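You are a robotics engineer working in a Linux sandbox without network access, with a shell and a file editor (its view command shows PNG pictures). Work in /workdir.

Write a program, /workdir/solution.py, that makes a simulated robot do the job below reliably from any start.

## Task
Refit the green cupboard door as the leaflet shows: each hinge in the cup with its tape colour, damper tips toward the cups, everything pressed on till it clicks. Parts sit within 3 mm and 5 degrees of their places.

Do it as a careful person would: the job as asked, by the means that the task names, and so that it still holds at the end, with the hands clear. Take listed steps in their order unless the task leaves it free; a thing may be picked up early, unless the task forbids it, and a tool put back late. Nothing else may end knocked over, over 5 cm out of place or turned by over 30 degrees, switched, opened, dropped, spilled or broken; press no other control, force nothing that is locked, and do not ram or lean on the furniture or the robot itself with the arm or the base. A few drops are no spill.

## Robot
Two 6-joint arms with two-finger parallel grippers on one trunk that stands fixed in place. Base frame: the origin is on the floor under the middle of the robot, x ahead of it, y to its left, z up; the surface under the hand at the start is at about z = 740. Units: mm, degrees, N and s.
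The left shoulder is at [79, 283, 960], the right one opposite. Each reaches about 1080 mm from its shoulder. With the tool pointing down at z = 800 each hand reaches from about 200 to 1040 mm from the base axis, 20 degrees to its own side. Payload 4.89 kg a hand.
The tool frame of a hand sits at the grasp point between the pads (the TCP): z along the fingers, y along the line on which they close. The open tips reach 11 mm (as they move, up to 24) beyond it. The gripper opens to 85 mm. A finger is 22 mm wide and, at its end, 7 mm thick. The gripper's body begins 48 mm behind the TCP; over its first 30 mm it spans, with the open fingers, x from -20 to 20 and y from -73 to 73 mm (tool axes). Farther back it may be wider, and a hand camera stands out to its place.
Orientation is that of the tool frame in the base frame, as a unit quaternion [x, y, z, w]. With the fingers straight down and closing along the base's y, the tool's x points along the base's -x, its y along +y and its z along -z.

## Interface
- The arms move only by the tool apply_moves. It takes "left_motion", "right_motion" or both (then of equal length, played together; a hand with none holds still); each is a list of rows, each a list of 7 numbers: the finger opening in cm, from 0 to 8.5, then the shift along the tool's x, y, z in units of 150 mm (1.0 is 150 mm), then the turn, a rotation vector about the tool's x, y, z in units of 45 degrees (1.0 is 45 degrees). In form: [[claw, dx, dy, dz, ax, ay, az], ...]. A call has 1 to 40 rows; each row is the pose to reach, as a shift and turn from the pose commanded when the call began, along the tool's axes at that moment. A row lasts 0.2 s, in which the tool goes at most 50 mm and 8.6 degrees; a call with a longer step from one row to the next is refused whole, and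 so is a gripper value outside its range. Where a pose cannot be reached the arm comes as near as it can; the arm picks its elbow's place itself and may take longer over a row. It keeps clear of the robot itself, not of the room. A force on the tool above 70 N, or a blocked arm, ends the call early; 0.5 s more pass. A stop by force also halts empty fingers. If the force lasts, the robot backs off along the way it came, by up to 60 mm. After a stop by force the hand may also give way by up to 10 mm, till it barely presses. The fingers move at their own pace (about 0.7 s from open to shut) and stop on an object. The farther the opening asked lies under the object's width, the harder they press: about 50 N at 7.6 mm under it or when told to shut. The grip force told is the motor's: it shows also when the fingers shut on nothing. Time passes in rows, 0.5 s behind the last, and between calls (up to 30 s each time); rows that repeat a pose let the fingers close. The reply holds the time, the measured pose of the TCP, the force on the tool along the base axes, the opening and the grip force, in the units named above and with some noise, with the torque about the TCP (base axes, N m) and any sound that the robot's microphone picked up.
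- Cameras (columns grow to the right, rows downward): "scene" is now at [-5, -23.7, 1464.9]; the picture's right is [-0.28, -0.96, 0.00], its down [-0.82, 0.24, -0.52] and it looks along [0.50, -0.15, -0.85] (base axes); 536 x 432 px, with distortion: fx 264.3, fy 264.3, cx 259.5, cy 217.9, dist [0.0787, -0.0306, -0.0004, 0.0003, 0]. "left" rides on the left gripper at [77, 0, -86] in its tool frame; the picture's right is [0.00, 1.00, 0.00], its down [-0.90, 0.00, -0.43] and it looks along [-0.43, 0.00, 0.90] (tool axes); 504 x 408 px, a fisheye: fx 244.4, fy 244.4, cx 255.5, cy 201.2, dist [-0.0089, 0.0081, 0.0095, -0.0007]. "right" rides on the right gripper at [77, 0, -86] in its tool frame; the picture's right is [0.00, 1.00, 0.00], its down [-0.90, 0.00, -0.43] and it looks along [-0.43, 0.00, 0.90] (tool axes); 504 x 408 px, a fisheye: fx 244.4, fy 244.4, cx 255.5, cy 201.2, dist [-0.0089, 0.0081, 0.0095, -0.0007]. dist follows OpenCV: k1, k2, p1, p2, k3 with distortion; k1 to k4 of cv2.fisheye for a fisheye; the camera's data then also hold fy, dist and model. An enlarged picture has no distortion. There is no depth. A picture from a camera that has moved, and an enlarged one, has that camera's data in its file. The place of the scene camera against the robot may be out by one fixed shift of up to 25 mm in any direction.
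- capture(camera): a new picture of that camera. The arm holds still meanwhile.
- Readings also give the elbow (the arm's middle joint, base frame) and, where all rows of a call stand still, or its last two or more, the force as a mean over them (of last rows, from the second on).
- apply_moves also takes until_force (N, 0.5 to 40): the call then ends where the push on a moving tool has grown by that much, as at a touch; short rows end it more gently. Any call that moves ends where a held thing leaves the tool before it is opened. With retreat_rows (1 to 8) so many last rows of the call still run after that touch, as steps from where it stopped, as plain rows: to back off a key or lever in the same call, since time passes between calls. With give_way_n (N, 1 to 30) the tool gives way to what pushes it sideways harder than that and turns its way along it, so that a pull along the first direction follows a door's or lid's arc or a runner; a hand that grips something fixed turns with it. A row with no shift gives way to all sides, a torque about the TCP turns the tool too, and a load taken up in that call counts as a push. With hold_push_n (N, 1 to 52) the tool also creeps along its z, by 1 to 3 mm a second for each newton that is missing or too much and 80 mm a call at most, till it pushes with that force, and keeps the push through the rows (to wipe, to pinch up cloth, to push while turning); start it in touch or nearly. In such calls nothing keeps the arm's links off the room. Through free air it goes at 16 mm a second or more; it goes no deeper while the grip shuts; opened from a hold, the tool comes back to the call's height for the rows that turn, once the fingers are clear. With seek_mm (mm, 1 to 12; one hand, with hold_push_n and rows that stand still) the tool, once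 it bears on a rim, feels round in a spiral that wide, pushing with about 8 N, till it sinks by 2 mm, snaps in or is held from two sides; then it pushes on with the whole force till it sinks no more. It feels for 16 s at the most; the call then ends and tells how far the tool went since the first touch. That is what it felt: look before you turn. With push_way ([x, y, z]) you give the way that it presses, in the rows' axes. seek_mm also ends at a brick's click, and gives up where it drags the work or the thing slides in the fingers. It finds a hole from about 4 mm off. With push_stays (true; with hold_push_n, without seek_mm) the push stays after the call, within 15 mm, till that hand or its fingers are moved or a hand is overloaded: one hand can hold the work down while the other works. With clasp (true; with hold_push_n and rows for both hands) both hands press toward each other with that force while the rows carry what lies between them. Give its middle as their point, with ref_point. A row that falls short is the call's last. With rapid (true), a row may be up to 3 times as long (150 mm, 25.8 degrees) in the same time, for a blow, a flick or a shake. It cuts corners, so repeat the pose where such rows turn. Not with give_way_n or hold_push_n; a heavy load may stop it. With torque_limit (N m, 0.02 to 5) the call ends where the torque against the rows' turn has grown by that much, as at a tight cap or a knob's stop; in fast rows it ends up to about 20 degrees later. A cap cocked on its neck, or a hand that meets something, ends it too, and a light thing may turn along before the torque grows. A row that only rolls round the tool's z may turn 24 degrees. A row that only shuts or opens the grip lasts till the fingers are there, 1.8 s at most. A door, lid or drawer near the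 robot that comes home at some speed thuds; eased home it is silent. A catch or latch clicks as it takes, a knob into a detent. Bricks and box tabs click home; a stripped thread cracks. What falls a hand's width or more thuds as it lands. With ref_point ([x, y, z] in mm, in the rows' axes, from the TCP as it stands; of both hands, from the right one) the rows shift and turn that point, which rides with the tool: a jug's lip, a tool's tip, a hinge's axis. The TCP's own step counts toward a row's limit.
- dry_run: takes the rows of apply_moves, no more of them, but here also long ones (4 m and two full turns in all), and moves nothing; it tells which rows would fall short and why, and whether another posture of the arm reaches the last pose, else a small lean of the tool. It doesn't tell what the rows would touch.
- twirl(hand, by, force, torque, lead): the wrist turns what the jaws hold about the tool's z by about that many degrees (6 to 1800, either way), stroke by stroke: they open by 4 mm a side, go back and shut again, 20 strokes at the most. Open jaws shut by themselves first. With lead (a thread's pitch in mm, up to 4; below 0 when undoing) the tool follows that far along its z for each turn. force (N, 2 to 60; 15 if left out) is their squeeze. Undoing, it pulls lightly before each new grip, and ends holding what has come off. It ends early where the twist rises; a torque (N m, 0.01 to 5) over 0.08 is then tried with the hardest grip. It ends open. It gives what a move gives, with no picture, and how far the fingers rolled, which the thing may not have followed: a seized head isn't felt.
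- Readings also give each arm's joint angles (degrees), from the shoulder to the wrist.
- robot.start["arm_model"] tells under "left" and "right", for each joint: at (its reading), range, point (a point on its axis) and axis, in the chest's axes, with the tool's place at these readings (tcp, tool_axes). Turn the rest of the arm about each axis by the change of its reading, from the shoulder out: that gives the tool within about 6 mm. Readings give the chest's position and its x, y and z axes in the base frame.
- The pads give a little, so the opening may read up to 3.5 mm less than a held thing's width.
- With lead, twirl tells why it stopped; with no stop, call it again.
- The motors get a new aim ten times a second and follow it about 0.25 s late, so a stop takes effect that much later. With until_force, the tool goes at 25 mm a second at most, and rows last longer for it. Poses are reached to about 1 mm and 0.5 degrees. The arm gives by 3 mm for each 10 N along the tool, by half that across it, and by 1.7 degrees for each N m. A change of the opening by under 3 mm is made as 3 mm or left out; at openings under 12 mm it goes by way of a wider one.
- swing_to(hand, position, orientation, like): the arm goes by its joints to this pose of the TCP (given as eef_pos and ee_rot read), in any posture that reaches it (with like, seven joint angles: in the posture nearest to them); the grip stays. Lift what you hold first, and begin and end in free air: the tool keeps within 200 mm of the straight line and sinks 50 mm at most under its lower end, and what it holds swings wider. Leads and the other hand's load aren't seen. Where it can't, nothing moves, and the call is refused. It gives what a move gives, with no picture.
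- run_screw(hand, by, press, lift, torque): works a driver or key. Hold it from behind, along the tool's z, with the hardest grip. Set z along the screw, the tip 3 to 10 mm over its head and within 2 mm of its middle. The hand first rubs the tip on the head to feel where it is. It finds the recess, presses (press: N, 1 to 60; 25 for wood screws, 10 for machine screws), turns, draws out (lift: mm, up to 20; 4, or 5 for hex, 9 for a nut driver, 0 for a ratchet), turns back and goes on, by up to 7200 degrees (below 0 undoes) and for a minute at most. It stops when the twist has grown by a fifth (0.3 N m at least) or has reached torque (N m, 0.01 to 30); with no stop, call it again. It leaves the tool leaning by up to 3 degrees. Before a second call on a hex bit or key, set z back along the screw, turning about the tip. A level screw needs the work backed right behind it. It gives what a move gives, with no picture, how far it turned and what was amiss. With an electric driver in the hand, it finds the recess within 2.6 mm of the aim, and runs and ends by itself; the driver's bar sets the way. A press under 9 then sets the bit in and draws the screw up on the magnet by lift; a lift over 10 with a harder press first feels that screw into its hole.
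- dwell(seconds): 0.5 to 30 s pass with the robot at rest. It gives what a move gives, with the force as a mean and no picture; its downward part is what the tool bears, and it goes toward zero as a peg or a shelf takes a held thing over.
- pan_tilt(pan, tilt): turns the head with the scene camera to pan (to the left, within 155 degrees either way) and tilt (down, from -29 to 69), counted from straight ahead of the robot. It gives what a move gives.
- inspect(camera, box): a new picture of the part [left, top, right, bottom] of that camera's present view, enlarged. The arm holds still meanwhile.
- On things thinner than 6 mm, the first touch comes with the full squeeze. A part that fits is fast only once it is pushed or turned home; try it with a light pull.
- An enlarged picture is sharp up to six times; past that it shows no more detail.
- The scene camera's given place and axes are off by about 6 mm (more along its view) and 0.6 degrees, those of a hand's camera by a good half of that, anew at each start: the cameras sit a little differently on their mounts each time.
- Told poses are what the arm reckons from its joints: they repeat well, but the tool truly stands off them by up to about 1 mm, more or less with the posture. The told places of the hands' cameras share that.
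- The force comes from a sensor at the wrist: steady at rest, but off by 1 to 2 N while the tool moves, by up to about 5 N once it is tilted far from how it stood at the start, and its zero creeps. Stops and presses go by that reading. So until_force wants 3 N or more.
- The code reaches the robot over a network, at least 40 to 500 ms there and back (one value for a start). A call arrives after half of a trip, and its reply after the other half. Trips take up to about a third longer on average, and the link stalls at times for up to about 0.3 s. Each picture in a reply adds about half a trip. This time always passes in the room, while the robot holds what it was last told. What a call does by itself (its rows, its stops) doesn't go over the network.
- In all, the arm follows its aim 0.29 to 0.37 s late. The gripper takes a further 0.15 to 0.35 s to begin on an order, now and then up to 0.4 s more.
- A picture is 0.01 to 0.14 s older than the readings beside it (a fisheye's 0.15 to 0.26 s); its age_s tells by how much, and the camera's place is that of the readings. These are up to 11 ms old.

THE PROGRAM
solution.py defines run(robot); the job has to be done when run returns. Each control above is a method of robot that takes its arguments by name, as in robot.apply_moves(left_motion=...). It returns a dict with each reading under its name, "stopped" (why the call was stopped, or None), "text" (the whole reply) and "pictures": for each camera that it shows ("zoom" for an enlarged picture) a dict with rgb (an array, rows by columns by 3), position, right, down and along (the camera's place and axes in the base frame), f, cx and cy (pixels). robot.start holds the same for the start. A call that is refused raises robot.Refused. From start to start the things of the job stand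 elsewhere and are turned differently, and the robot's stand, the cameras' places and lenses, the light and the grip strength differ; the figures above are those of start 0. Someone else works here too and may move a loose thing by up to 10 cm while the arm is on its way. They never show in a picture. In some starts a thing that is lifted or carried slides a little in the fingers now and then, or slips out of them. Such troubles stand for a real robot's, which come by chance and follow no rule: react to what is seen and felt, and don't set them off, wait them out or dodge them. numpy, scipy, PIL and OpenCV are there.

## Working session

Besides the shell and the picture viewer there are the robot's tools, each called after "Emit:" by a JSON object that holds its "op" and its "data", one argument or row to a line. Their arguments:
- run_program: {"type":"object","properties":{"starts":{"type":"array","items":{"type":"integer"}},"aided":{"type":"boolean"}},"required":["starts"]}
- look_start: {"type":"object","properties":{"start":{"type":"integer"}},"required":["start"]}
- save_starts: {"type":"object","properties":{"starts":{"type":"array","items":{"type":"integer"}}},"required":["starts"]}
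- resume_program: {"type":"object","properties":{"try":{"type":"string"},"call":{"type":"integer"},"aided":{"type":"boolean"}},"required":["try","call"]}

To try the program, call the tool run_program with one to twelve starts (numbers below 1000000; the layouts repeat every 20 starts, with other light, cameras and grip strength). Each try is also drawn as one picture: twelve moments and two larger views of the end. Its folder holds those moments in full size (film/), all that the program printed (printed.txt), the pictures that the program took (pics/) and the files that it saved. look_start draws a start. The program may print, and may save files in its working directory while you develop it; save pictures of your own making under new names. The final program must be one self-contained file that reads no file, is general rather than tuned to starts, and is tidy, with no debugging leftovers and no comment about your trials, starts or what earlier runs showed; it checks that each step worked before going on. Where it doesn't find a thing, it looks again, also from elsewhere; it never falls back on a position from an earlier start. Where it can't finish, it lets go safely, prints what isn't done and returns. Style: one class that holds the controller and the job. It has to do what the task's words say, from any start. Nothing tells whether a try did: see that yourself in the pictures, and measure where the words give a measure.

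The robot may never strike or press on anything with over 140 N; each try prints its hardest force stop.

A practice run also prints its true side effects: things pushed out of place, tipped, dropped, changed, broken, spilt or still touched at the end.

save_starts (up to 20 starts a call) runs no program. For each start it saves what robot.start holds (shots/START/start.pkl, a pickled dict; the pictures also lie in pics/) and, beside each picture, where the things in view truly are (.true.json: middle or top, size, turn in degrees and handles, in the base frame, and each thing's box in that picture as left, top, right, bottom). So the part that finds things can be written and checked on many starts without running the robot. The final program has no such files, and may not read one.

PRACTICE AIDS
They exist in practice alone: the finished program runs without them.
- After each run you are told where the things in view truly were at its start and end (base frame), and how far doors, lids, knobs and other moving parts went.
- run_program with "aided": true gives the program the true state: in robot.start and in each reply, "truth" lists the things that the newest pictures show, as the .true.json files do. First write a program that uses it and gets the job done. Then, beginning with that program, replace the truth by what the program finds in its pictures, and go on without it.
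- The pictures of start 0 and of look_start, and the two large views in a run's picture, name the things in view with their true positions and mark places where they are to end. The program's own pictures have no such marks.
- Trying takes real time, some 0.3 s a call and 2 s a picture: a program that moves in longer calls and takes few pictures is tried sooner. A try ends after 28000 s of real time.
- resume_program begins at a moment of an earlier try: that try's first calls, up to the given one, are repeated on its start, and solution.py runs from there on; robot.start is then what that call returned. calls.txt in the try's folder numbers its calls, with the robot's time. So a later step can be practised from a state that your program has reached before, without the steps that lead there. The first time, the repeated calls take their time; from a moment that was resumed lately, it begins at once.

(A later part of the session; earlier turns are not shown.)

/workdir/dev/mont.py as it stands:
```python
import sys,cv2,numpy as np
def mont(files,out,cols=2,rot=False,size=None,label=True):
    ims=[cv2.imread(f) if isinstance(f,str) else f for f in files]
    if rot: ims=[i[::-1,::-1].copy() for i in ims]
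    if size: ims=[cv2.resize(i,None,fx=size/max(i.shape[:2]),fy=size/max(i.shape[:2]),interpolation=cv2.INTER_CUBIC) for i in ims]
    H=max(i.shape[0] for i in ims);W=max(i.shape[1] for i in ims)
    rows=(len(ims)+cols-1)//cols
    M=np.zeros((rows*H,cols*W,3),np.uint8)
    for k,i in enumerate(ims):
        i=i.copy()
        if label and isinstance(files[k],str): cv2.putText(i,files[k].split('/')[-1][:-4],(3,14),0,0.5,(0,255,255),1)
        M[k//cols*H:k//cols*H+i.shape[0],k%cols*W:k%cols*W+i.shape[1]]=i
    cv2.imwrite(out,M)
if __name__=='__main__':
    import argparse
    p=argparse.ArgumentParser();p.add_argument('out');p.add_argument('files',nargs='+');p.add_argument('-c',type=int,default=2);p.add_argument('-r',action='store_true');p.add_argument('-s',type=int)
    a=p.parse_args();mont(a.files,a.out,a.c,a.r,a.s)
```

```bash
cd /workdir; cat dev/g4.py dev/g5.py dev/dbg.py dev/e5.py
```

```text
# ---------------------------------------------------------------- room for the hand

FULL_OPENING = 85.0


def finger_reach(opening):
    """How far the finger tips stand out beyond the TCP."""
    return float(np.sqrt(57.5 ** 2 - (opening / 2 - 5.5) ** 2) - 33)


@functools.lru_cache(None)
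def gripper_shape(opening):
    inner, tip, solids = opening / 2, finger_reach(opening), []
    for s in SIDES:
        solids += [box((-11, 11), (s * inner, s * (inner + 7.5)), (tip - 37.5, tip)),
                   box((-7.5, 7.5), (s * (inner + 7.5), s * (inner + 14)), (tip - 37, tip - 5)),
                   box((-15, 15), (s * inner, s * (inner + 32)), (tip - 62, tip - 37), spacing=50)]
    solids += [box((-22, 22), (-75, 75), (-85, -42), spacing=50), box((-41, 41), (-44, 44), (-150, -76), spacing=50),
               box((-58, 103), (-30, 30), (-116, -73), spacing=50)]
    return shape(solids)


def boxes_of(things):
    return (np.concatenate([pose @ body.frames for body, pose in things]),
            np.concatenate([body.halves for body, _ in things]))


def box_gaps(first, first_halves, second, second_halves):
    """The widest gap along any separating axis, for pairs of boxes."""
    a, b = first[:, :3, :3].transpose(0, 2, 1), second[:, :3, :3].transpose(0, 2, 1)
    crossed = np.cross(a[:, :, None], b[:, None]).reshape(-1, 9, 3)
    length = np.linalg.norm(crossed, axis=2, keepdims=True)
    axes = np.concatenate([a, b, np.where(length > 0.01, crossed / (length + 1e-9), a[:, :1])], 1)
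    extent = lambda rot, halves: (np.abs(axes @ rot.transpose(0, 2, 1)) @ halves[..., None])[..., 0]
    distance = np.abs(axes @ (first[:, :3, 3] - second[:, :3, 3])[..., None])[..., 0]
    return (distance - extent(a, first_halves) - extent(b, second_halves)).max(1)


def clearance(frames, halves, obstacles, enough):
    """The least gap, up to `enough`, between each set of moving boxes and the obstacles."""
    gaps = np.full(len(frames), float(enough))
    extent = (np.abs(frames[..., :3, :3]) @ halves[..., None])[..., 0] + enough
    low, high = frames[..., :3, 3] - extent, frames[..., :3, 3] + extent
    for other, other_half in zip(*obstacles):
        other_extent = np.abs(other[:3, :3]) @ other_half
        near = ((low < other[:3, 3] + other_extent) & (high > other[:3, 3] - other_extent)).all(2)
        sets, members = np.nonzero(near & (gaps > -1)[:, None])
        if len(sets):
            np.minimum.at(gaps, sets, box_gaps(frames[sets, members], halves[members],
                                               np.broadcast_to(other, (len(sets), 4, 4)), other_half[None]))
    return gaps


def arm_boxes(arm, links, poses):
    """Boxes round the forearm and the three wrist housings."""
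    flange = poses[:, :3, 3] - 150 * poses[:, :3, 2]
    starts, ends = links, np.concatenate([links[:, 1:], flange[:, None]], 1)
    along = unit(ends - starts)
    across = unit(np.cross(along, Z + 1e-3 * X))
    frames = np.tile(np.eye(4), (*along.shape[:2], 1, 1))
    frames[..., :3, :] = np.stack([along, across, np.cross(along, across), (starts + ends) / 2], -1)
    frames[:, 3, :3, 3] -= 30 * along[:, 3]
    lengths = np.array([arm.fore + 100, abs(arm.offset) + 100, arm.wrist + 110, arm.tool - 90])
    return frames, np.column_stack([lengths / 2, np.full((4, 2), 50)])


def room(arm, poses, opening, obstacles, load=None, enough=12):
    """For tool poses: the gap to the obstacles, and the margin of the arm's reach."""
    joints, margin, links = solve_arm(arm, poses)
    frames, halves = boxes_of([(gripper_shape(round(opening)), np.eye(4))] + ([load] if load else []))
    arm_frames, arm_halves = arm_boxes(arm, links, poses)
    frames = np.concatenate([poses[:, None] @ frames, arm_frames], 1)
    gaps = np.full(len(poses), -1.0)
    gaps[margin > 0] = clearance(frames[margin > 0], np.vstack([halves, arm_halves]), obstacles, enough)
    return gaps, margin


def glide(arm, a, b, step=35.0, turn_step=7.0):
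    """Tool poses on the straight way from a to b, along which the last joint turns evenly."""
    first, last = solve_arm(arm, [a, b])[0][:, 5]
    axis, angle = unit(np.cross(a[:3, 2], b[:3, 2])), angle_between(a[:3, 2], b[:3, 2])
    count = int(max(apart(a, b)[0] / step, apart(a, b)[1] / turn_step)) + 1
    while True:
        shares = np.arange(1, count + 1) / count
        poses = [frame((turn(axis, angle * k) @ a)[:3, :3], a[:3, 3] + (b[:3, 3] - a[:3, 3]) * k) for k in shares]
        rolls = solve_arm(arm, poses)[0][:, 5]
        poses = [p @ turn(Z, arm.side * (roll - first - (last - first) * k)) for p, k, roll in zip(poses, shares, rolls)]
        worst = max(apart(p, q)[1] for p, q in zip([a] + poses, poses))
        if worst <= turn_step or count > 300:
            return poses if worst <= turn_step else None
        count = int(count * worst / turn_step) + 1


def line(a, b, step):
    """Poses on a short way from a to b."""
    change = untwist(inverse(a) @ b)
    count = int(max(np.linalg.norm(change[:3]) / step, np.degrees(np.linalg.norm(change[3:])) / 4)) + 1
    return [a @ twist(change * k / count) for k in range(1, count + 1)]


# ---------------------------------------------------------------- ways to hold the parts

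def face_points(low, high):
    """Points a millimetre apart on the rectangle between two corners."""
    return np.array(list(itertools.product(*(np.arange(a + 0.5, b) if b > a else [a] for a, b in zip(low, high)))))


def list_grasps(body, axis, width, face, balance, ample, least=0.22, angle_step=10, final=True):
    """Grasps that close along an axis of the part; face is what the pads may touch, seen in its middle plane."""
    found = []
    for angle, flip in itertools.product(range(-180, 180, angle_step), (0, 180)):
        down = -turn(axis, angle)[:3, 2]
        rot = frame(np.column_stack([np.cross(axis, down), axis, down])) @ turn(Z, flip)
        points, middle = face @ rot[:3, :3], rot[:3, 0] @ balance
        for across in middle + np.arange(-30, 31, 3 if len(face) < 100 else 5):
            under = points[np.abs(points[:, 0] - across) < 11]
            if not len(under):
                continue
            for tip in np.arange(under[:, 2].min() + 3.5, under[:, 2].max() + 7, 2.0)[:10]:
                touched = under[under[:, 2] < tip]
                if len(touched) > least * ample:
                    cost = 2.5 * max(0, 1 - len(touched) / ample) ** 2 + ((touched[:, 0].mean() - middle) / 22) ** 2
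                    cost += 0.02 * max(0, tip - points[:, 2].max()) + 0.01 * abs(across - middle)
                    found.append((rot @ shift(across, points[0, 1], tip - finger_reach(width)), cost))
    poses, costs = map(np.array, zip(*found))
    hand = gripper_shape(round(width + 2))
    free = clearance(poses[:, None] @ hand.frames, hand.halves, boxes_of([(body, np.eye(4))]), 1) > 0.3
    keep = free & (costs < 2.2)
    return Record(poses=poses[keep], costs=costs[keep], axis=axis, width=width, final=final)


def prepare_handling():
    """For each kind: its grasps, its place on a cup, the way in, and the faces it can be put down on."""
    HINGE.grasps = [list_grasps(HINGE, Y, 18.2, face_points((11, 0, 5), (85, 0, 18)), (26, 0, 12), 220)]
    FLANGE_COVER.grasps = [
        list_grasps(FLANGE_COVER, Y, 70, face_points((-10, 0, 0.5), (10, 0, 9.5)), (0, 0, 6), 140),
        list_grasps(FLANGE_COVER, X, 23, face_points((0, -33, 4), (0, 33, 9.5)), (0, 0, 6), 110)]
    DAMPER.grasps = [
        list_grasps(DAMPER, Y, 25, face_points((-13, 0, 0.5), (13, 0, 22.5)), (0, 0, 15), 300),
        list_grasps(DAMPER, X, 40.5, face_points((-5.8, -4.5, 13.5), (-5.8, 4.5, 22.5)), (0, 0, 18), 81, 0.9,
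                    final=False)]
    ARM_COVER.grasps = [list_grasps(ARM_COVER, Y, 25, face_points((-13, 0, 0.5), (13, 0, 12.5)), (0, 0, 9), 190)]
    BUFFER.grasps = [list_grasps(BUFFER, Y, 14, face_points((-1.5, 0, 0), (1.5, 0, 9)), (0, 0, 4.5), 27, 0.6, 5)]
    for body, seat, entry in ((HINGE, (0, 0, 0), 11.3), (FLANGE_COVER, (-9.5, 0, 0), 2), (DAMPER, (34.6, 0, 9.3), 10),
                              (ARM_COVER, (66.6, 0, 9.35), 10), (BUFFER, (0, 0, 0), 7.3)):
        body.seat, body.entry = np.array(seat, float), entry
    HINGE.rests = [(turn(Y, -9)[:3, 2], 0)]
    FLANGE_COVER.rests = ARM_COVER.rests = [(Z, 0), (X, 1), (-X, 1), (-Z, 2)]
    DAMPER.rests = [(Z, 0), (-X, 1), (Y, 1), (-Y, 1), (-Z, 2)]
    BUFFER.rests = [(X, 0), (-Z, 1)]


def equivalents(body, pose, spins=24):
    """The poses in which a symmetric part looks the same."""
    return np.array([pose @ turn(Z, angle) for angle in np.linspace(0, 360, body.turns or spins, endpoint=False)])


def lowest_point(body, pose):
    return float((carry(pose, body.edges[:, :3])[:, 2] - body.edges[:, 12]).min())


# ---------------------------------------------------------------- the controller

TABLE_HEIGHT = 740.0
PARKED = {"left": shift(380, 600, 1100) @ DOWN, "right": shift(380, -640, 1100) @ DOWN}
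AREA_CORNER, AREA_EXTENT = np.array([-230.0, -560, 0]), np.array([560.0, 1040])
STAND_OFF = 38.0


class Trouble(Exception):
    """A step did not go as planned; the text says how."""


class DoorFitter:
    """Finds the door and its fittings with the hand cameras and presses them on in the leaflet's order."""

    def __init__(self, robot):
        self.robot, self.reply = robot, robot.start
        self.lenses = robot.start["pictures"]
        self.arms = {hand: arm_geometry(robot.start, hand) for hand in HANDS}
        self.bias = {hand: np.eye(4) for hand in HANDS}
        self.lens_error = {hand: np.eye(4) for hand in HANDS}
        self.mounts = {hand: inverse(self.tool(hand)) @ camera_pose(self.lenses[hand]) for hand in HANDS}
        self.opening = dict.fromkeys(HANDS, FULL_OPENING)
        self.grey = {}
        self.door = self.jig = self.table = self.held = self.active = None
        self.floor = TABLE_HEIGHT
        self.boards, self.leaflets, self.parts, self.tapes = [], [], [], {}
        self.clicks = 0
        for body in KINDS:
            prepare_search(body)
        prepare_handling()

    def note(self, *words):
        pass

    # ------------------------------------------------------------ what is where

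    def fixtures(self):
        return [(DOOR, self.door), (JIG, self.jig), *((BOARD, pose) for pose in self.boards)]

    def things(self, *but):
        parts = [(p.body, p.pose) for p in self.parts if p is not self.held and not any(p is q for q in but)]
        return self.fixtures() + [(LEAFLET, pose) for pose in self.leaflets] + parts

    def near(self, point, *but):
        """The things that may hide something at the point."""
        return [(body, pose) for body, pose in self.things(*but) if body is not LEAFLET and np.linalg.norm(
            np.maximum(np.abs(carry(inverse(pose), point) - body.centre) - body.size / 2, 0)) < 90]

    def obstacles(self, *but):
        """Boxes round all that is known, the table, and what lies beyond the area that was looked over."""
        bounds = [box((100, 2000), (-2000, 2000), (self.floor - 60, self.floor), spacing=5000)]
        if self.door is None:
            return boxes_of([(shape(bounds), np.eye(4))])
        edge = self.jig[:3, 3] + AREA_CORNER
        far = edge[0] + AREA_EXTENT[0] + (120 if self.leaflets else -70)
        bounds += [box((edge[0] + 120, 2000), (-2000, edge[1] - 60), (self.floor, self.floor + 270), spacing=5000),
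                   box((far, 2000), (-2000, 2000), (self.floor, self.floor + 270), spacing=5000)]
        return boxes_of([(shape(bounds), np.eye(4))] + self.things(*but))

    def seat_of(self, body, side):
        return self.door @ shift(mirrored(BUFFER_HOLE if body is BUFFER else CUP, side) + body.seat)

    def fitted(self):
        """The door with all that is fixed to it, as one shape in the door's frame."""
        return joined([(DOOR, np.eye(4))] + [(p.body, inverse(self.door) @ p.pose) for p in self.parts if p.side])

    # ------------------------------------------------------------ moving

    def tool(self, hand):
        rot = Rotation.from_quat(self.reply[hand + "_ee_rot"]).as_matrix()
        return self.bias[hand] @ frame(rot, self.reply[hand + "_eef_pos"])

    def force(self, hand):
        return np.array(self.reply[hand + "_ft_force"], float)

    def play(self, hand, poses, rest=1, **options):
        """Leads the tool through the poses; tells why it stopped early, if it did."""
        poses = list(poses) + [poses[-1]] * rest
        while poses:
            back, rows = inverse(self.tool(hand)), []
            while poses and len(rows) < 40:
                change = untwist(back @ poses[0])
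                if rows and np.linalg.norm(change[3:]) > 2.9:
                    break
                rows.append([self.opening[hand] / 10, *(change[:3] / 150), *(np.degrees(change[3:]) / 45)])
                poses.pop(0)
            self.reply = self.robot.apply_moves(**{hand + "_motion": np.round(rows, 5).tolist()}, **options)
            self.clicks += "click" in self.reply["text"].lower()
            if self.reply["stopped"]:
                return self.reply["stopped"]
        return None

    def slide(self, hand, goal, step=8.0, rest=1, **options):
        return self.play(hand, line(self.tool(hand), goal, step), rest, **options)

    def set_opening(self, hand, opening, rest=5):
        self.opening[hand] = float(np.clip(opening, 0, FULL_OPENING))
        self.play(hand, [self.tool(hand)], rest)

    def route(self, hand, start, goal, opening):
        """Tool poses from start to goal that keep clear of everything, as low as may be."""
        arm, obstacles = self.arms[hand], self.obstacles()
        load = (self.held.body, self.held.in_hand) if self.held and hand == self.active else None
        ends, _ = room(arm, np.array([start, goal]), opening, obstacles, load)
        top = max(start[2, 3], goal[2, 3])
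        for lift, pull in itertools.product((None, 0, 20, 45, 80, 140, 230), (0, 100)):
            corners = [start, goal] if lift is None else [
                start, *(shift(-pull, 0, top + lift - p[2, 3]) @ p for p in (start, goal)), goal]
            legs = [glide(arm, a, b) for a, b in zip(corners, corners[1:]) if b is goal or apart(a, b)[0] + apart(a, b)[1] > 1]
            if any(leg is None for leg in legs):
                continue
            poses = sum(legs, [])
            dense = np.array([p for a, b in zip([start] + poses, poses) for p in line(a, b, 9)])
            gaps, _ = room(arm, dense, opening, obstacles, load)
            away = [np.linalg.norm(dense[:, :3, 3] - p[:3, 3], axis=1) for p in (start, goal)]
            needed = np.min([np.full(len(dense), 10.0), *(end - 1.5 + 0.15 * a for end, a in zip(ends, away))], axis=0)
            jumps = np.abs(np.diff(solve_arm(arm, [start] + poses)[0], axis=0)).max()
            if (gaps >= needed).all() and jumps < 25:
                return poses
        return None

    def travel(self, hand, goal, opening=None):
        """Goes to a pose by a clear way and lets the arm settle."""
< truncated lines 288-321 >
...nd] @ self.lens_error[hand]), point)
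        size = np.array(lens["rgb"].shape[1::-1]) - 1
        reach = np.clip(lens["f"] * np.arctan(half / np.linalg.norm(ahead)), 24, 150)
        middle = np.clip(fisheye_pixel(lens, ahead), reach, size - reach)
        corners = [int(c) for c in (*(middle - reach), *(middle + reach))]
        picture = self.robot.inspect(camera=hand, box=corners)["pictures"]["zoom"]
        view = view_of(picture, picture["rgb"])
        view.hand, view.pose = hand, self.bias[hand] @ view.told @ self.lens_error[hand]
        view.screens = [(gripper_shape(round(self.reply[hand + "_finger_gap"])), tool)]
        view.grey = self.grey.get(hand)
        return view

    def look_from_first(self, hand, poses, point, half):
        """A picture from the first of the poses that can be used, if any."""
        costs = self.usable(hand, poses) + 0.5 * np.arange(len(poses))
        if np.isinf(costs.min()):
            return None
        self.travel(hand, poses[int(costs.argmin())], FULL_OPENING)
        return self.zoom(hand, point, half)

    def find_door(self):
        for pan, tilt in ((-15, 58), (15, 58), (-45, 55), (45, 55), (0, 40)):
            self.robot.pan_tilt(pan=pan, tilt=tilt)
            picture = self.robot.capture(camera="scene")["pictures"]["scene"]
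            self.door = self.jig = green_slab(picture, self.floor + DOOR_HEIGHT)
            if self.door is not None:
                return
        raise Trouble("the green door is not to be seen")

    def calibrate_hand(self, hand, side):
        """Looks at the door from several sides to learn how the hand's camera truly sits."""
        def look(point, half, distance, yaw, pitch):
            point = carry(self.door, point)
            rots = [turn(Z, yaw + more) @ turn(Y, pitch - lean) @ DOWN for lean in (0, 12, 24) for more in (0, -25, 25)]
            return self.look_from_first(hand, [self.aimed(hand, r, point, distance) for r in rots], point, half)

        first = not self.grey
        overview = look((0, 0, 0), 235, 380, 0, 10)
        if overview is None:
            raise Trouble("the door is out of reach")
        door = overview.door = locate_door(overview, self.door, 56, np.r_[-6:7, 174:187])
        if agreement(DOOR, door, [overview], 1.0)[0] < 0.4:
            raise Trouble("the door's cups are not to be seen")
        views, cup = [overview], mirrored(CUP, side)
        if first:
            self.door = self.jig = shift(door[:3, 3]) @ turn(Z, yaw_of(door))
        for stance in ((mirrored(BUFFER_HOLE, side) * 0.95, 50, 170, 0, 5), (cup, 50, 170, 90, 0), (cup, 50, 190, 0, 25),
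                       (cup, 50, 130, 0, -8), (cup, 50, 170, -90, 0)):
            view = look(*stance)
            if view:
                view.door = locate_door(view, self.door, 21, [0])
                views += [view] * (agreement(DOOR, view.door, [view], 0.4, [(JIG, view.door)])[0] > 0.5)
        if len(views) < 4:
            raise Trouble("too few clear pictures of the door")
        self.lens_error[hand], door = calibrate(views, self.door)
        self.grey[hand] = grey_of([overview])
        if first:
            self.door = self.jig = door
            self.floor = door[2, 3] - DOOR_HEIGHT
            patches = np.array([carry(door, (35, 105 * s, 0)) for s in SIDES])
            overview.pose = overview.told @ self.lens_error[hand]
            self.tapes = dict(zip(SIDES, tint(sample(overview.smooth, pixels_of(overview, patches)[None])[0])))
        else:
            self.bias[hand] = shift(self.door[:3, 3] - door[:3, 3])
        self.note("calibrated", hand, len(views), untwist(self.lens_error[hand]) * np.repeat([1, 57.3], 3), door[:3, 3], yaw_of(door), self.grey[hand])

    def survey(self, jitter):
        """Pictures of the whole area, each piece of it from two sides."""
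        corner, views = self.jig[:3, 3] + AREA_CORNER + jitter, []
        places = corner[1] + np.linspace(20, AREA_EXTENT[1] - 40, 5)
        stations = [(row, k) for row in range(2) for k in range(5)[::1 - 2 * row]]
        for hand in sorted(HANDS, key=lambda h: h != self.active):
            for row, k in list(stations):
                eye = np.array([corner[0] + 140 + 200 * row, places[k], self.jig[2, 3] + 390])
                poses = [self.aimed(hand, turn(Y, -lean) @ DOWN, eye, 0) for lean in (0, 12, 24, 36)]
                costs = self.usable(hand, poses) + np.arange(4)
                if np.isinf(costs.min()) or (len(stations) > 0 and hand == self.active and False):
                    continue
                other = HANDS[hand == "left"]
                if (eye[1] > -30) != (hand == "left") and not np.isinf(self.usable(other, poses).min()):
                    continue
                self.travel(hand, poses[int(costs.argmin())], FULL_OPENING)
                stations.remove((row, k))
                for j in {max(k - 1, 0), min(k, 3)}:
                    middle = (corner[0] + 140 + 280 * row, places[j:j + 2].mean(), self.floor)
                    views.append(self.zoom(hand, np.array(middle), 152))
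        for view in views:
            view.edges = picture_edges(view)
        return views

    def find_furniture(self, views):
        """Finds the table's near corner, the boards and the leaflets."""
        def find(body, outline, corner, extent, yaws, least):
            for view in views:
                sift_edges(view, self.fixtures() + [(LEAFLET, pose) for pose in self.leaflets], only_grey=False)
            height = outline[0, 2]
            score, pose = find_outline(outline, views, np.r_[self.jig[:2, 3] + corner, self.floor + height], extent, yaws)
            self.note("outline", score, pose[:3, 3] - self.jig[:3, 3], yaw_of(pose))
            return [refine(body, pose @ shift(0, 0, -height), views, (4, 3, 2, 1), trust=LYING_FLAT)] * int(score > least)

        self.boards, self.leaflets = [], []
        top = BOARD.edges[(BOARD.edges[:, 2] == 10) & (BOARD.owner == 0)][::3]
        for corner in ((-130, 170), (-130, -470)):
            self.boards += find(BOARD, top, corner, (320, 300), np.arange(-60, 60, 1.5), 0.2)
        foot = edge_rows(between((0, -210, 0), (0, 210, 0), 6), Y, Z, Z)
        self.leaflets += find(LEAFLET, foot, (180, -300), (170, 600), np.arange(-35, 35), 0.25)
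        self.leaflets += find(LEAFLET, foot, (180, -850), (170, 330), np.arange(-35, 35), 0.12)
        rim = TABLE.edges[(TABLE.edges[:, 2] == 0) & (np.abs(TABLE.edges[:, :2]) < (450, 900)).all(1)][::2]
        self.table = find(TABLE, rim, (-330, 330), (210, 200), np.arange(-3, 3.1, 0.5), 0.3)

    def sift(self, views, *but):
        for view in views:
            sift_edges(view, self.things(*but) + [(TABLE, pose) for pose in self.table])

    def floors_at(self, point):
        """The heights on which a part near the point may lie."""
        heights = {self.floor}
        for body, pose in self.things():
            outside = np.abs(carry(inverse(pose), point) - body.centre)[:2] - body.size[:2] / 2
            if body is DOOR and outside.max() < -20:
                heights.discard(self.floor)
            if body is not LEAFLET and body is not JIG and outside.max() < 15:
                heights.add(pose[2, 3] + 10 if body is BOARD else carry(pose, body.corners)[:, 2].max())
        return sorted(heights)

    def close_ups(self, hand, point, half):
        """Three pictures of a spot from sides as different as the room allows."""
        height = 50 + 1.15 * half
        outward = unit(np.cross(point - self.arms[hand].base, Z))
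        poses = np.array([shift(point) @ turn(outward, lean) @ turn(Z, yaw) @ DOWN @ shift(0, 0, -height)
                          for lean in (0, 15, 30) for yaw in range(0, 360, 15)])
        costs = self.usable(hand, poses) + np.repeat([0, 1.5, 4], 24)
        poses, costs = poses[np.isfinite(costs)], costs[np.isfinite(costs)]
        if len(poses) < 6:
            return None
        sights = unit((poses @ self.mounts[hand])[:, :3, 3] - point)
        spread = np.degrees(np.arccos(np.clip(sights @ sights.T, -1, 1)))
        rolls = solve_arm(self.arms[hand], poses)[0][:, 5]
        costs = costs + np.abs(rolls) / 100
        merit = (np.minimum(np.minimum(spread[:, :, None], spread[:, None]), spread[None])
                 - costs[:, None, None] - costs[:, None] - costs)
        chosen = sorted(np.unravel_index(merit.argmax(), merit.shape), key=lambda k: rolls[k])
        views = []
        for k in chosen[::-1 if self.reply[hand + "_joint angles"][6] > 0 else 1]:
            self.travel(hand, poses[k], FULL_OPENING)
            views.append(self.zoom(hand, point, half))
            views[-1].edges = picture_edges(views[-1])
        return views

    def hands_for(self, point):
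        return HANDS if point[1] > max(self.jig[1, 3], -120) else HANDS[::-1]

    def examine(self, point, half, kinds):
        """Looks closely at a spot; a part that lies there is entered in the list and returned."""
        for hand in self.hands_for(point):
            views = self.close_ups(hand, point, half)
            if views:
                break
        else:
            return None
        self.boards = [refine(BOARD, pose, views, (2, 1, 0.6), self.near(point), (1, 1, 20, 100, 100, 3))
                       for pose in self.boards]
        self.sift(views)
        part = identify(point, kinds, views, self.near(point), self.floors_at(point), 0.3)
        self.note("examine", hand, point, part and (part.body.name, part.share, part.worth, middle_of(part), angle_between(part.pose[:3, 2], Z)))
        if not part or part.share < 0.55 or part.worth < 14 or lowest_point(part.body, part.pose) < self.floor - 2.5:
            return None
        part.side, part.tried, part.tape = None, [], None
        if part.body is HINGE:
            spots = [pixels_of(v, carry(part.pose, [(x, 0, 19.5) for x in (91, 95, 99)])) for v in views]
            part.tape = np.median([tint(sample(v.smooth, s[None])[0]) for v, s in zip(views, spots)], axis=(0, 1))
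        self.parts.append(part)
        return part

    def missing(self):
        return [body for body in KINDS if sum(p.body is body for p in self.parts) < 2]

    def explained(self, spot, parts):
        return any((np.abs(carry(inverse(p.pose), spot) - p.body.centre) < p.body.size / 2 + 7).all() for p in parts)

    def search(self, round_number):
        """Looks over the whole area for the parts that are not in the list."""
        views = self.survey(np.array([25, 45, 0]) * (0, 1, -1)[round_number % 3])
        self.find_furniture(views)
        self.sift(views)
        corner = self.jig[:3, 3] + AREA_CORNER - (DOOR_HEIGHT - 12) * Z
        spots = [s for s in loose_spots(views, corner, AREA_EXTENT)
                 if all((carry(inverse(pose), s)[:2] * [1, -1] > 0).all() for pose in self.table)]
        hints = []
        for spot in spots[:40]:
            shown = [v for v in views if in_picture(v, pixels_of(v, spot), 15)]
            wanted = [b for b in self.missing() if b is not HINGE or sum(h.body is b for h in hints + self.parts) < 2]
            if shown and wanted and not self.explained(spot, hints + self.parts):
                hint = identify(spot, wanted, shown, self.near(spot), self.floors_at(spot), 0.5)
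                self.note("hint", spot, hint and (hint.body.name, hint.share, hint.worth))
                if hint and hint.worth > (40 if hint.body is HINGE else 4):
                    hints.append(hint)
                    for view in shown:
                        sift_edges(view, self.things() + [(TABLE, p) for p in self.table] + [(h.body, h.pose) for h in hints])
            if sum(h.worth > 14 for h in hints) + len(self.parts) >= 2 * len(KINDS) + 1:
                break
        hints.sort(key=lambda h: -h.worth)
        count = 2 * len(KINDS) - len(self.parts)
        hints[:count] = sorted(hints[:count], key=lambda h: (self.hands_for(middle_of(h))[0] != self.active, middle_of(h)[0]))
        places = [(middle_of(h), h.body.size.max() / 2 + 20) for h in hints]
        for point, half in places + [(s, 45) for s in spots[:12] if not self.explained(s, hints)]:
            if self.missing() and not self.explained(point, self.parts):
                self.examine(point, max(half, 40), [b for b in KINDS if b is not HINGE or half > 60])


def middle_of(part):
    return carry(part.pose, part.body.centre)


import pickle, time, traceback
np.set_printoptions(precision=2, suppress=True, linewidth=200)
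class Spy:
    def __init__(s, robot):
        s._r=robot; s.start=robot.start; s.Refused=robot.Refused; s.n=0; s.log=open('log.txt','w'); s.t0=time.time()
    def __getattr__(s, name):
        f=getattr(s._r,name)
        def call(**kw):
            try: r=f(**kw)
            except s.Refused as e:
                print('   REFUSED',name,e,file=s.log,flush=True); raise
            s.n+=1
            if name!='inspect' and name!='capture':
                h='left' if 'left_motion' in kw or kw.get('hand')=='left' else 'right'
                opts={k:v for k,v in kw.items() if 'motion' not in k}
                m=kw.get(h+'_motion')
                extra=[l for l in r['text'].split('\n') if not l.startswith(('left_','right_','time_s','chest','head pan'))]
                print('#%d t%.0f %s %s rows%s w%s'%(s.n,r['time_s'],name[:5],h[0],m and len(m),m and m[-1][0]*10),opts or '',np.array(r[h+'_eef_pos']),'F',np.array(r[h+'_ft_force']),'gap',r[h+'_finger_gap'],r[h+'_grasp_force'],r['stopped'] or '',' / '.join(extra)[:400],file=s.log,flush=True)
            return r
        return call
def fmt(w):
    if isinstance(w,(float,np.floating)): return '%.2f'%w
    if isinstance(w,(tuple,list)): return '('+' '.join(map(fmt,w))+')'
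    return str(w)
class Dev(DoorFitter):
    def note(s,*w): print('  >',*map(fmt,w),'[%ds]'%(time.time()-s.robot.t0),file=s.robot.log,flush=True)
    def zoom(s,hand,point,half):
        v=super().zoom(hand,point,half)
        s.__dict__.setdefault('shots',{})[s.robot.n]=dict(hand=hand,pose=v.pose,told=v.told,tool=s.tool(hand),grey=v.grey,point=point,half=half,gap=s.reply[hand+'_finger_gap'])
        print('#%d zoom'%s.robot.n,np.array(point),round(half),file=s.robot.log,flush=True)
        return v
    def dump(s,name='state.pkl'):
        d={k:v for k,v in vars(s).items() if k not in('robot','lenses','reply','parts','held')}
        d['parts']=[{**vars(p),'body':p.body.name} for p in s.parts]
        d['held']=[i for i,p in enumerate(s.parts) if p is s.held]; d['n']=s.robot.n
        pickle.dump(d,open(name,'wb'))
def run(robot):
    e=Dev(Spy(robot))
    try:
        for h in HANDS: e.park(h)
        e.find_door(); e.note('door',e.door[:3,3],yaw_of(e.door))
        for h,s in zip(HANDS,SIDES): e.calibrate_hand(h,s)
        e.search(0)
        print('parts',len(e.parts),[b.name for b in e.missing()],'real s',round(time.time()-e.robot.t0),'cpu',round(time.process_time()))
    except Exception: print(traceback.format_exc()[-900:])
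    e.dump()
```

```bash
cd /workdir; sed -n 118,165p dev/g5.py; cat dev/lib.py | head -110; ls runs | tail; nproc
```

```text
            away = [np.linalg.norm(dense[:, :3, 3] - p[:3, 3], axis=1) for p in (start, goal)]
            needed = np.min([np.full(len(dense), 10.0), *(end - 1.5 + 0.15 * a for end, a in zip(ends, away))], axis=0)
            jumps = np.abs(np.diff(solve_arm(arm, [start] + poses)[0], axis=0)).max()
            if (gaps >= needed).all() and jumps < 25:
                return poses
        return None

    def travel(self, hand, goal, opening=None):
        """Goes to a pose by a clear way and lets the arm settle."""
        if self.active not in (None, hand):
            self.park(self.active)
        self.active = hand
        opening = self.opening[hand] if opening is None else opening
        poses = self.route(hand, self.tool(hand), goal, max(opening, self.opening[hand]) if not self.held
                           else self.reply[hand + "_finger_gap"])
        if poses is None:
            raise Trouble("no clear way for the " + hand + " hand")
        self.opening[hand] = opening
        stopped = self.play(hand, poses, rest=4)
        if stopped or apart(self.tool(hand), goal)[0] > 6:
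            raise Trouble(f"the {hand} hand did not get there ({stopped})")

    def park(self, hand):
        self.active = hand
        self.travel(hand, PARKED[hand], FULL_OPENING)
        self.active = None

    # ------------------------------------------------------------ looking

    def aimed(self, hand, rot, point, distance):
        """The tool pose with that rotation from which the camera looks straight at the point."""
        camera = rot @ self.mounts[hand]
        return shift(point - camera[:3, 3] - distance * camera[:3, 2]) @ rot

    def usable(self, hand, poses):
        """A cost for each pose to look from; infinite where it is out of reach or too tight."""
        gaps, margin = room(self.arms[hand], np.array(poses), FULL_OPENING, self.obstacles(), enough=20)
        return np.where((gaps > 12) & (margin > 3), np.maximum(0, 12 - margin) / 6, np.inf)

    def zoom(self, hand, point, half):
        """An enlarged picture that shows `half` mm to each side of a point."""
        lens, tool = self.lenses[hand], self.tool(hand)
        ahead = carry(inverse(tool @ self.mounts[hand] @ self.lens_error[hand]), point)
        size = np.array(lens["rgb"].shape[1::-1]) - 1
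        reach = np.clip(lens["f"] * np.arctan(half / np.linalg.norm(ahead)), 24, 150)
        middle = np.clip(fisheye_pixel(lens, ahead), reach, size - reach)
        corners = [int(c) for c in (*(middle - reach), *(middle + reach))]
        picture = self.robot.inspect(camera=hand, box=corners)["pictures"]["zoom"]
import pickle,glob,sys,json,time,os
sys.path.insert(0,'/workdir/dev')
from mont import mont
from scipy.optimize import least_squares
np.set_printoptions(precision=2,suppress=True,linewidth=170)
def load(f):
    z=pickle.load(open(f,'rb'))
    R=np.array([z['right'],z['down'],z['along']]).T
    R=Rotation.from_matrix(R).as_matrix()
    v=Record(rgb=z['rgb'],f=z['f'],centre=np.array([z['cx'],z['cy']]),told=frame(R,z['position']),hand=z.get('hand'),raw=z,name=f)
    v.smooth=cv2.GaussianBlur(z['rgb'],(0,0),0.8); v.pose=v.told; v.screens=[]
    return v
def draw(v,items,scale=1.0,gain=True):
    im=v.rgb[:,:,::-1].copy()
    if gain: im=(255*(im/255.)**0.7).astype(np.uint8)
    im=cv2.resize(im,None,fx=scale,fy=scale,interpolation=cv2.INTER_CUBIC)
    for body,pose in items:
        T=inverse(v.pose)@pose
        i,p,soft=visible_edges(body,inverse(T)[:3,3])
        for q,s in zip((project(v,carry(T,p))+.5)*scale-.5,soft):
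            if abs(q).max()<5000: cv2.circle(im,(int(q[0]*16),int(q[1]*16)),16,(0,255,255) if s else (0,0,255),-1,cv2.LINE_AA,4)
    return im
def deg(T): return untwist(T)*[1,1,1,57.296,57.296,57.296]
def backproject(v,uv,z):
    d=v.pose[:3,:3]@np.r_[(np.array(uv)-v.centre)/v.f,1]; return v.pose[:3,3]+d*(z-v.pose[2,3])/d[2]
def fit_general(build,x0,views,place,reaches,width=None,prior=None,verbose=False,soft=0.15):
    """build(x)->shape (or list), place(x,view)->model-to-camera"""
    x=np.array(x0,float); n=len(x)
    for reach in reaches:
        body=build(x)
        M=[(v,match_edges(v,body,place(x,v),reach,getattr(v,'screens',()))) for v in views]; M=[(v,m) for v,m in M if m]
        def res(d):
            b=build(x+d); out=[]
            for v,m in M:
                T=place(x+d,v); p=edge_points(b.edges[m.index],inverse(T)[:3,3])[0]
                out.append(((project(v,carry(T,p))-m.found)*m.normal).sum(1)/m.scale)
            return np.concatenate(out)
        w=np.concatenate([m.strength*np.where(m.soft,soft,1) for v,m in M])
        K=np.diag(prior if prior is not None else np.full(n,1e-3))
        d,N=robust_step(res,n,w,width or max(0.12,reach/3),(K,-K@(x-x0)))
        r=res(0*d); x=x+d
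    return x,M,r,N
def _door():
    marks=[]
    for s in(1,-1):
        marks+=[disc((87.5,s*105,0),17.75),disc((78,s*105+23.5,0),4.47,1.5),disc((78,s*105-23.5,0),4.47,1.5),disc((-88,s*150,0),3.47,1.3)]
    return shape([box((-110,110),(-180,180),(-19,0),0,6)],marks)
def dataset(run):
    run=glob.glob(f'/workdir/runs/*_start{run}/truth.pkl')[0][:-10] if isinstance(run,int) else run
    D,parts,things=pickle.load(open(run+'/truth.pkl','rb'))
    if not os.path.exists(run+'/calib.pk'):
        C={};B=_door()
        for h in HANDS:
            V=[load(f) for f in sorted(glob.glob(f'{run}/cal_{h}_*.pkl'))]
            place=lambda x,v: inverse(v.told@twist(x[6:12]))@shift(D)@twist(x[:6]*[1,1,1,0,0,1])
            x,M,r,N=fit_general(lambda x:B,np.zeros(12),V,place,[8,6,4,3,2,1,.6,.4],width=None)
            V+=[v for v in map(load,sorted(glob.glob(f'{run}/sur_*.pkl'))) if v.hand==h]
            x,M,r,N=fit_general(lambda x:B,x,V,place,[6,6,4,4,3,2],width=2); x,M,r,N=fit_general(lambda x:B,x,V,place,[2,1.5,1,1,.6])
            C[h]=(shift(-x[:3]),twist(x[6:])); print(run,h,x*([1,1,1,57.3,57.3,57.3]*2),np.median(abs(r)).round(3))
        pickle.dump(C,open(run+'/calib.pk','wb'))
    C=pickle.load(open(run+'/calib.pk','rb'))
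    def views(pat):
        V=[load(f) for f in sorted(glob.glob(f'{run}/{pat}.pkl'))]
        for v in V: v.pose=C[v.hand][0]@v.told@C[v.hand][1]
        return V
    return Record(D=D,parts=parts,things=things,views=views,run=run,C=C)
def ortho(v,centre,z,half,res,yaw=0):
    g=np.arange(-half[0],half[0],1/res),np.arange(-half[1],half[1],1/res)
    P=np.stack([*np.meshgrid(*g),np.zeros((len(g[1]),len(g[0])))],-1)*[1,-1,1]
    P=carry(shift(centre[0],centre[1],z)@turn(Z,yaw),P)
    px=project(v,carry(inverse(v.pose),P)); im=sample(v.rgb,px); im[~in_picture(v,px)]=0; return im
def grid(im,half,res,step=10,org=(0,0)):
    im=im[:,:,::-1].copy(); im=(255*(im/255.)**0.75).astype(np.uint8); ov=im.copy()
    for a in range(-1000,1000,step):
        u=int((a-org[0]+half[0])*res); w=int((half[1]-(a-org[1]))*res)
        if 0<=u<im.shape[1]: cv2.line(ov,(u,0),(u,im.shape[0]),(255,0,255),1); cv2.putText(im,str(a),(u+1,10),0,0.33,(0,0,255),1)
        if 0<=w<im.shape[0]: cv2.line(ov,(0,w),(im.shape[1],w),(255,0,255),1); cv2.putText(im,str(a),(0,w-1),0,0.33,(0,0,255),1)
    return cv2.addWeighted(im,.7,ov,.3,0)
def geometry(build,d0,inst,reaches=(1.5,1,.7,.5,.4),prior=0.5,soft=0.15):
    """inst: list of (pose, views). Fits dims (dict) and poses."""
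    keys=list(d0); n=len(keys); V=[]
    for k,(p,vs) in enumerate(inst):
        for v in vs:
            v=Record(**vars(v)); v.k=k; v.j=len(V); v.screens=[]; V.append(v)
    o=n+6*len(inst); cache={}
    def bld(x):
        key=x[:n].tobytes()
        if key not in cache: cache[key]=build(Record(**dict(zip(keys,x[:n]))))
        return cache[key]
    place=lambda x,v: shift(x[o+2*v.j],x[o+2*v.j+1],0)@inverse(v.pose)@inst[v.k][0]@twist(x[n+6*v.k:n+6*v.k+6])
    x0=np.r_[list(d0.values()),np.zeros(6*len(inst)+2*len(V))]
    x,M,r,N=fit_general(bld,x0,V,place,reaches,prior=np.r_[[prior]*n,[1e-3]*(6*len(inst)),[1.]*(2*len(V))],soft=soft)
    sd=np.sqrt(np.diag(np.linalg.inv(N)))*0.15
    print(', '.join('%s=%.2f(%.2f)'%(k,a,s) for k,a,s in zip(keys,x,sd)),'med',np.median(abs(r)).round(3))
    return dict(zip(keys,x[:n])),[p@twist(x[n+6*k:n+6*k+6]) for k,(p,vs) in enumerate(inst)]
def old(pat):
    V=[load(f) for f in sorted(glob.glob(f'/workdir/runs/004_start0/{pat}.pkl'))]
    C={'left':(shift(.3,.11,-.32),twist([-.73,0,6.71,*np.radians([-.17,-.1,-.13])])),'right':(shift(-.2,-.52,.05),twist([3.18,-.03,-4.46,*np.radians([-.26,-.31,.26])]))}
    for v in V: v.pose=C[v.hand][0]@v.told@C[v.hand][1]
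    return V
def best_of(body,poses,V,reaches=(4,3,2,1.5,1,.6)):
    L=[refine(body,p,V,reaches) for p in poses]; s=[agreement(body,p,V,.3)[0] for p in L]
    return L[int(np.argmax(s))],max(s)
005_start0
005_start5
006_start0
006_start5
007_start20
007_start21
007_start22
007_start23
007_start24
007_start25
2
```

Emit:
{"op": "run_program", "data": {
  "starts": [20,21],
  "aided": true
}}

```text
start 20: the program ran to its end; ended at 20 s after 6 calls; force stops 0; side effects: none; picture: runs/008_start20/film.png
truly, at the start (base frame, mm): blue taped hinge middle [561.0, 136.0, 766.0], turned -86.0 degrees; yellow taped hinge middle [291.0, -402.0, 754.0], turned -3.0 degrees; flange cover middle [472.0, 246.0, 745.0], turned 135.0 degrees; flange cover middle [540.0, -490.0, 751.0], turned -143.0 degrees; hinge damper middle [312.0, 212.0, 756.0], turned -137.0 degrees; hinge damper middle [320.0, -555.0, 752.0], turned -171.0 degrees; arm cover middle [405.0, 159.0, 757.0], turned 137.0 degrees; arm cover middle [380.0, -359.0, 751.0], turned 115.0 degrees; door buffer middle [273.0, -169.0, 747.0], turned 25.0 degrees; door buffer middle [618.0, -220.0, 747.0], turned -24.0 degrees; leaflet middle [778.0, -215.0, 873.0], turned -90.0 degrees; green cupboard door middle [425.0, -130.0, 761.0], turned -90.0 degrees; fittings board middle [444.0, 149.0, 752.0], turned -88.0 degrees; fittings board middle [455.0, -415.0, 752.0], turned -90.0 degrees
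truly, at the end (base frame, mm): blue taped hinge middle [561.0, 136.0, 766.0], turned -86.0 degrees; yellow taped hinge middle [291.0, -402.0, 754.0], turned -3.0 degrees; flange cover middle [472.0, 246.0, 745.0], turned 135.0 degrees; flange cover middle [540.0, -490.0, 751.0], turned -143.0 degrees; hinge damper middle [312.0, 212.0, 756.0], turned -137.0 degrees; hinge damper middle [320.0, -555.0, 752.0], turned -171.0 degrees; arm cover middle [405.0, 159.0, 757.0], turned 137.0 degrees; arm cover middle [380.0, -359.0, 751.0], turned 115.0 degrees; door buffer middle [273.0, -169.0, 747.0], turned 25.0 degrees; door buffer middle [618.0, -220.0, 747.0], turned -24.0 degrees; green cupboard door middle [425.0, -130.0, 761.0], turned -90.0 degrees; knurled piston nut middle [490.0, -830.0, 875.0], turned -90.0 degrees; brass gland middle [490.0, -830.0, 855.0], turned -90.0 degrees; blue packing ring middle [490.0, -830.0, 843.0], turned -90.0 degrees; leather packing ring middle [490.0, -830.0, 832.0], turned -90.0 degrees; blue packing ring middle [490.0, -830.0, 821.0], turned -90.0 degrees
Traceback (most recent call last):
  File "solution.py", line 1359, in run
    for h,s in zip(HANDS,SIDES): e.calibrate_hand(h,s)
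                                 ~~~~~~~~~~~~~~~~^^^^^
  File "solution.py", line 1146, in calibrate_hand
    raise Trouble("the door's cups are not to be seen")
<run_path>.Trouble: the door's cups are not to be seen

start 21: the program ran to its end; ended at 17 s after 6 calls; force stops 0; side effects: none; picture: runs/008_start21/film.png
truly, at the start (base frame, mm): blue taped hinge middle [538.0, 170.0, 761.0], turned -168.0 degrees; yellow taped hinge middle [472.0, -542.0, 751.0], turned 4.0 degrees; flange cover middle [544.0, 44.0, 745.0], turned 29.0 degrees; flange cover middle [291.0, -393.0, 755.0], turned 54.0 degrees; hinge damper middle [382.0, 82.0, 752.0], turned -111.0 degrees; hinge damper middle [353.0, -524.0, 752.0], turned 109.0 degrees; arm cover middle [312.0, 244.0, 747.0], turned -85.0 degrees; arm cover middle [439.0, -378.0, 757.0], turned -77.0 degrees; door buffer middle [215.0, -62.0, 747.0], turned -41.0 degrees; door buffer middle [408.0, -338.0, 747.0], turned -165.0 degrees; leaflet middle [737.0, -139.0, 873.0], turned -79.0 degrees; green cupboard door middle [375.0, -130.0, 761.0], turned -90.0 degrees; fittings board middle [405.0, 155.0, 752.0], turned -90.0 degrees; fittings board middle [405.0, -415.0, 752.0], turned -90.0 degrees
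truly, at the end (base frame, mm): blue taped hinge middle [538.0, 170.0, 761.0], turned -168.0 degrees; yellow taped hinge middle [472.0, -542.0, 751.0], turned 4.0 degrees; flange cover middle [544.0, 44.0, 745.0], turned 29.0 degrees; flange cover middle [291.0, -393.0, 755.0], turned 54.0 degrees; hinge damper middle [382.0, 82.0, 752.0], turned -111.0 degrees; hinge damper middle [353.0, -524.0, 752.0], turned 109.0 degrees; arm cover middle [312.0, 244.0, 747.0], turned -85.0 degrees; arm cover middle [439.0, -378.0, 757.0], turned -77.0 degrees; door buffer middle [215.0, -62.0, 747.0], turned -41.0 degrees; door buffer middle [408.0, -338.0, 747.0], turned -165.0 degrees; green cupboard door middle [375.0, -130.0, 761.0], turned -90.0 degrees; knurled piston nut middle [440.0, -830.0, 875.0], turned -90.0 degrees; brass gland middle [440.0, -830.0, 855.0], turned -90.0 degrees; blue packing ring middle [440.0, -830.0, 843.0], turned -90.0 degrees; leather packing ring middle [440.0, -830.0, 832.0], turned -90.0 degrees; blue packing ring middle [440.0, -830.0, 821.0], turned -90.0 degrees
Traceback (most recent call last):
  File "solution.py", line 1359, in run
    for h,s in zip(HANDS,SIDES): e.calibrate_hand(h,s)
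                                 ~~~~~~~~~~~~~~~~^^^^^
  File "solution.py", line 1146, in calibrate_hand
    raise Trouble("the door's cups are not to be seen")
<run_path>.Trouble: the door's cups are not to be seen
```

```bash
cd /workdir; cat runs/008_start20/log.txt; ls runs/008_start20 runs/008_start20/pics; cat runs/008_start20/pics/006_zoom.json; cat dev/mont.py
```

```text
#1 t6 apply l rows14 w85.0  [ 379.8  600.2 1100.1] F [-0.1 -0.2 -0.2] gap 85.2 0.1  left joints allow a turn about the tool's z of: [120.0, -220.0]
#2 t11 apply r rows19 w85.0  [ 379.9 -640.3 1099.1] F [ 0.9 -0.1  0.2] gap 85.2 0.1  right joints allow a turn about the tool's z of: [230.0, -120.0]
#3 t12 pan_t r rowsNone wNone {'pan': -15, 'tilt': 58} [ 379.9 -640.2 1099.1] F [0.6 0.2 0.3] gap 85.2 0.2  
  > door [ 431.34 -125.77  771.  ] -0.22 [16s]
#5 t19 apply l rows25 w85.0  [ 393.8 -126.2 1039.6] F [-0.2 -0.1  0.2] gap 85.2 0.1  left joints allow a turn about the tool's z of: [210.0, -130.0]
#6 zoom [ 431.34 -125.77  771.  ] 235
runs/008_start20:
calls.txt
film
film.png
log.txt
pics
printed.txt
solution.py
state.pkl

runs/008_start20/pics:
000_left.json
000_left.png
000_right.json
000_right.png
000_scene.json
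000_scene.png
006_scene.json
006_scene.png
009_zoom.json
009_zoom.png
import sys,cv2,numpy as np
def mont(files,out,cols=2,rot=False,size=None,label=True):
    ims=[cv2.imread(f) if isinstance(f,str) else f for f in files]
    if rot: ims=[i[::-1,::-1].copy() for i in ims]
    if size: ims=[cv2.resize(i,None,fx=size/max(i.shape[:2]),fy=size/max(i.shape[:2]),interpolation=cv2.INTER_CUBIC) for i in ims]
    H=max(i.shape[0] for i in ims);W=max(i.shape[1] for i in ims)
    rows=(len(ims)+cols-1)//cols
    M=np.zeros((rows*H,cols*W,3),np.uint8)
    for k,i in enumerate(ims):
        i=i.copy()
        if label and isinstance(files[k],str): cv2.putText(i,files[k].split('/')[-1][:-4],(3,14),0,0.5,(0,255,255),1)
        M[k//cols*H:k//cols*H+i.shape[0],k%cols*W:k%cols*W+i.shape[1]]=i
    cv2.imwrite(out,M)
if __name__=='__main__':
    import argparse
    p=argparse.ArgumentParser();p.add_argument('out');p.add_argument('files',nargs='+');p.add_argument('-c',type=int,default=2);p.add_argument('-r',action='store_true');p.add_argument('-s',type=int)
    a=p.parse_args();mont(a.files,a.out,a.c,a.r,a.s)cat: runs/008_start20/pics/006_zoom.json: No such file or directory
```

View /workdir/runs/008_start20/pics/006_zoom.png

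```text
The path /workdir/runs/008_start20/pics/006_zoom.png does not exist. Please provide a valid path.
```

```bash
cd /workdir; cat runs/008_start20/calls.txt; cat runs/008_start20/pics/009_zoom.json; cat runs/008_start20/pics/006_scene.json | head -c 600
```

```text
1 5.9 s apply_moves
2 10.8 s apply_moves
3 12.3 s pan_tilt
4 12.8 s capture
5 19.2 s apply_moves
6 19.6 s inspect
{"position": [334.3, -126.4, 1138.6], "right": [-0.0052, 1.0, 0.0004], "down": [0.9641, 0.0048, 0.2656], "along": [0.2656, 0.0018, -0.9641], "f": 355.1, "cx": 254.2, "cy": 259.3, "age_s": 0.234}{"position": [-3.7, -22.1, 1465.7], "right": [-0.2599, -0.9656, 0.0], "down": [-0.8192, 0.2205, -0.5295], "along": [0.5113, -0.1376, -0.8483], "f": 233.6, "cx": 259.5, "cy": 217.9, "fy": 233.6, "dist": [0.0787, -0.0306, -0.0004, 0.0003, 0], "model": "radial", "age_s": 0.111}
```

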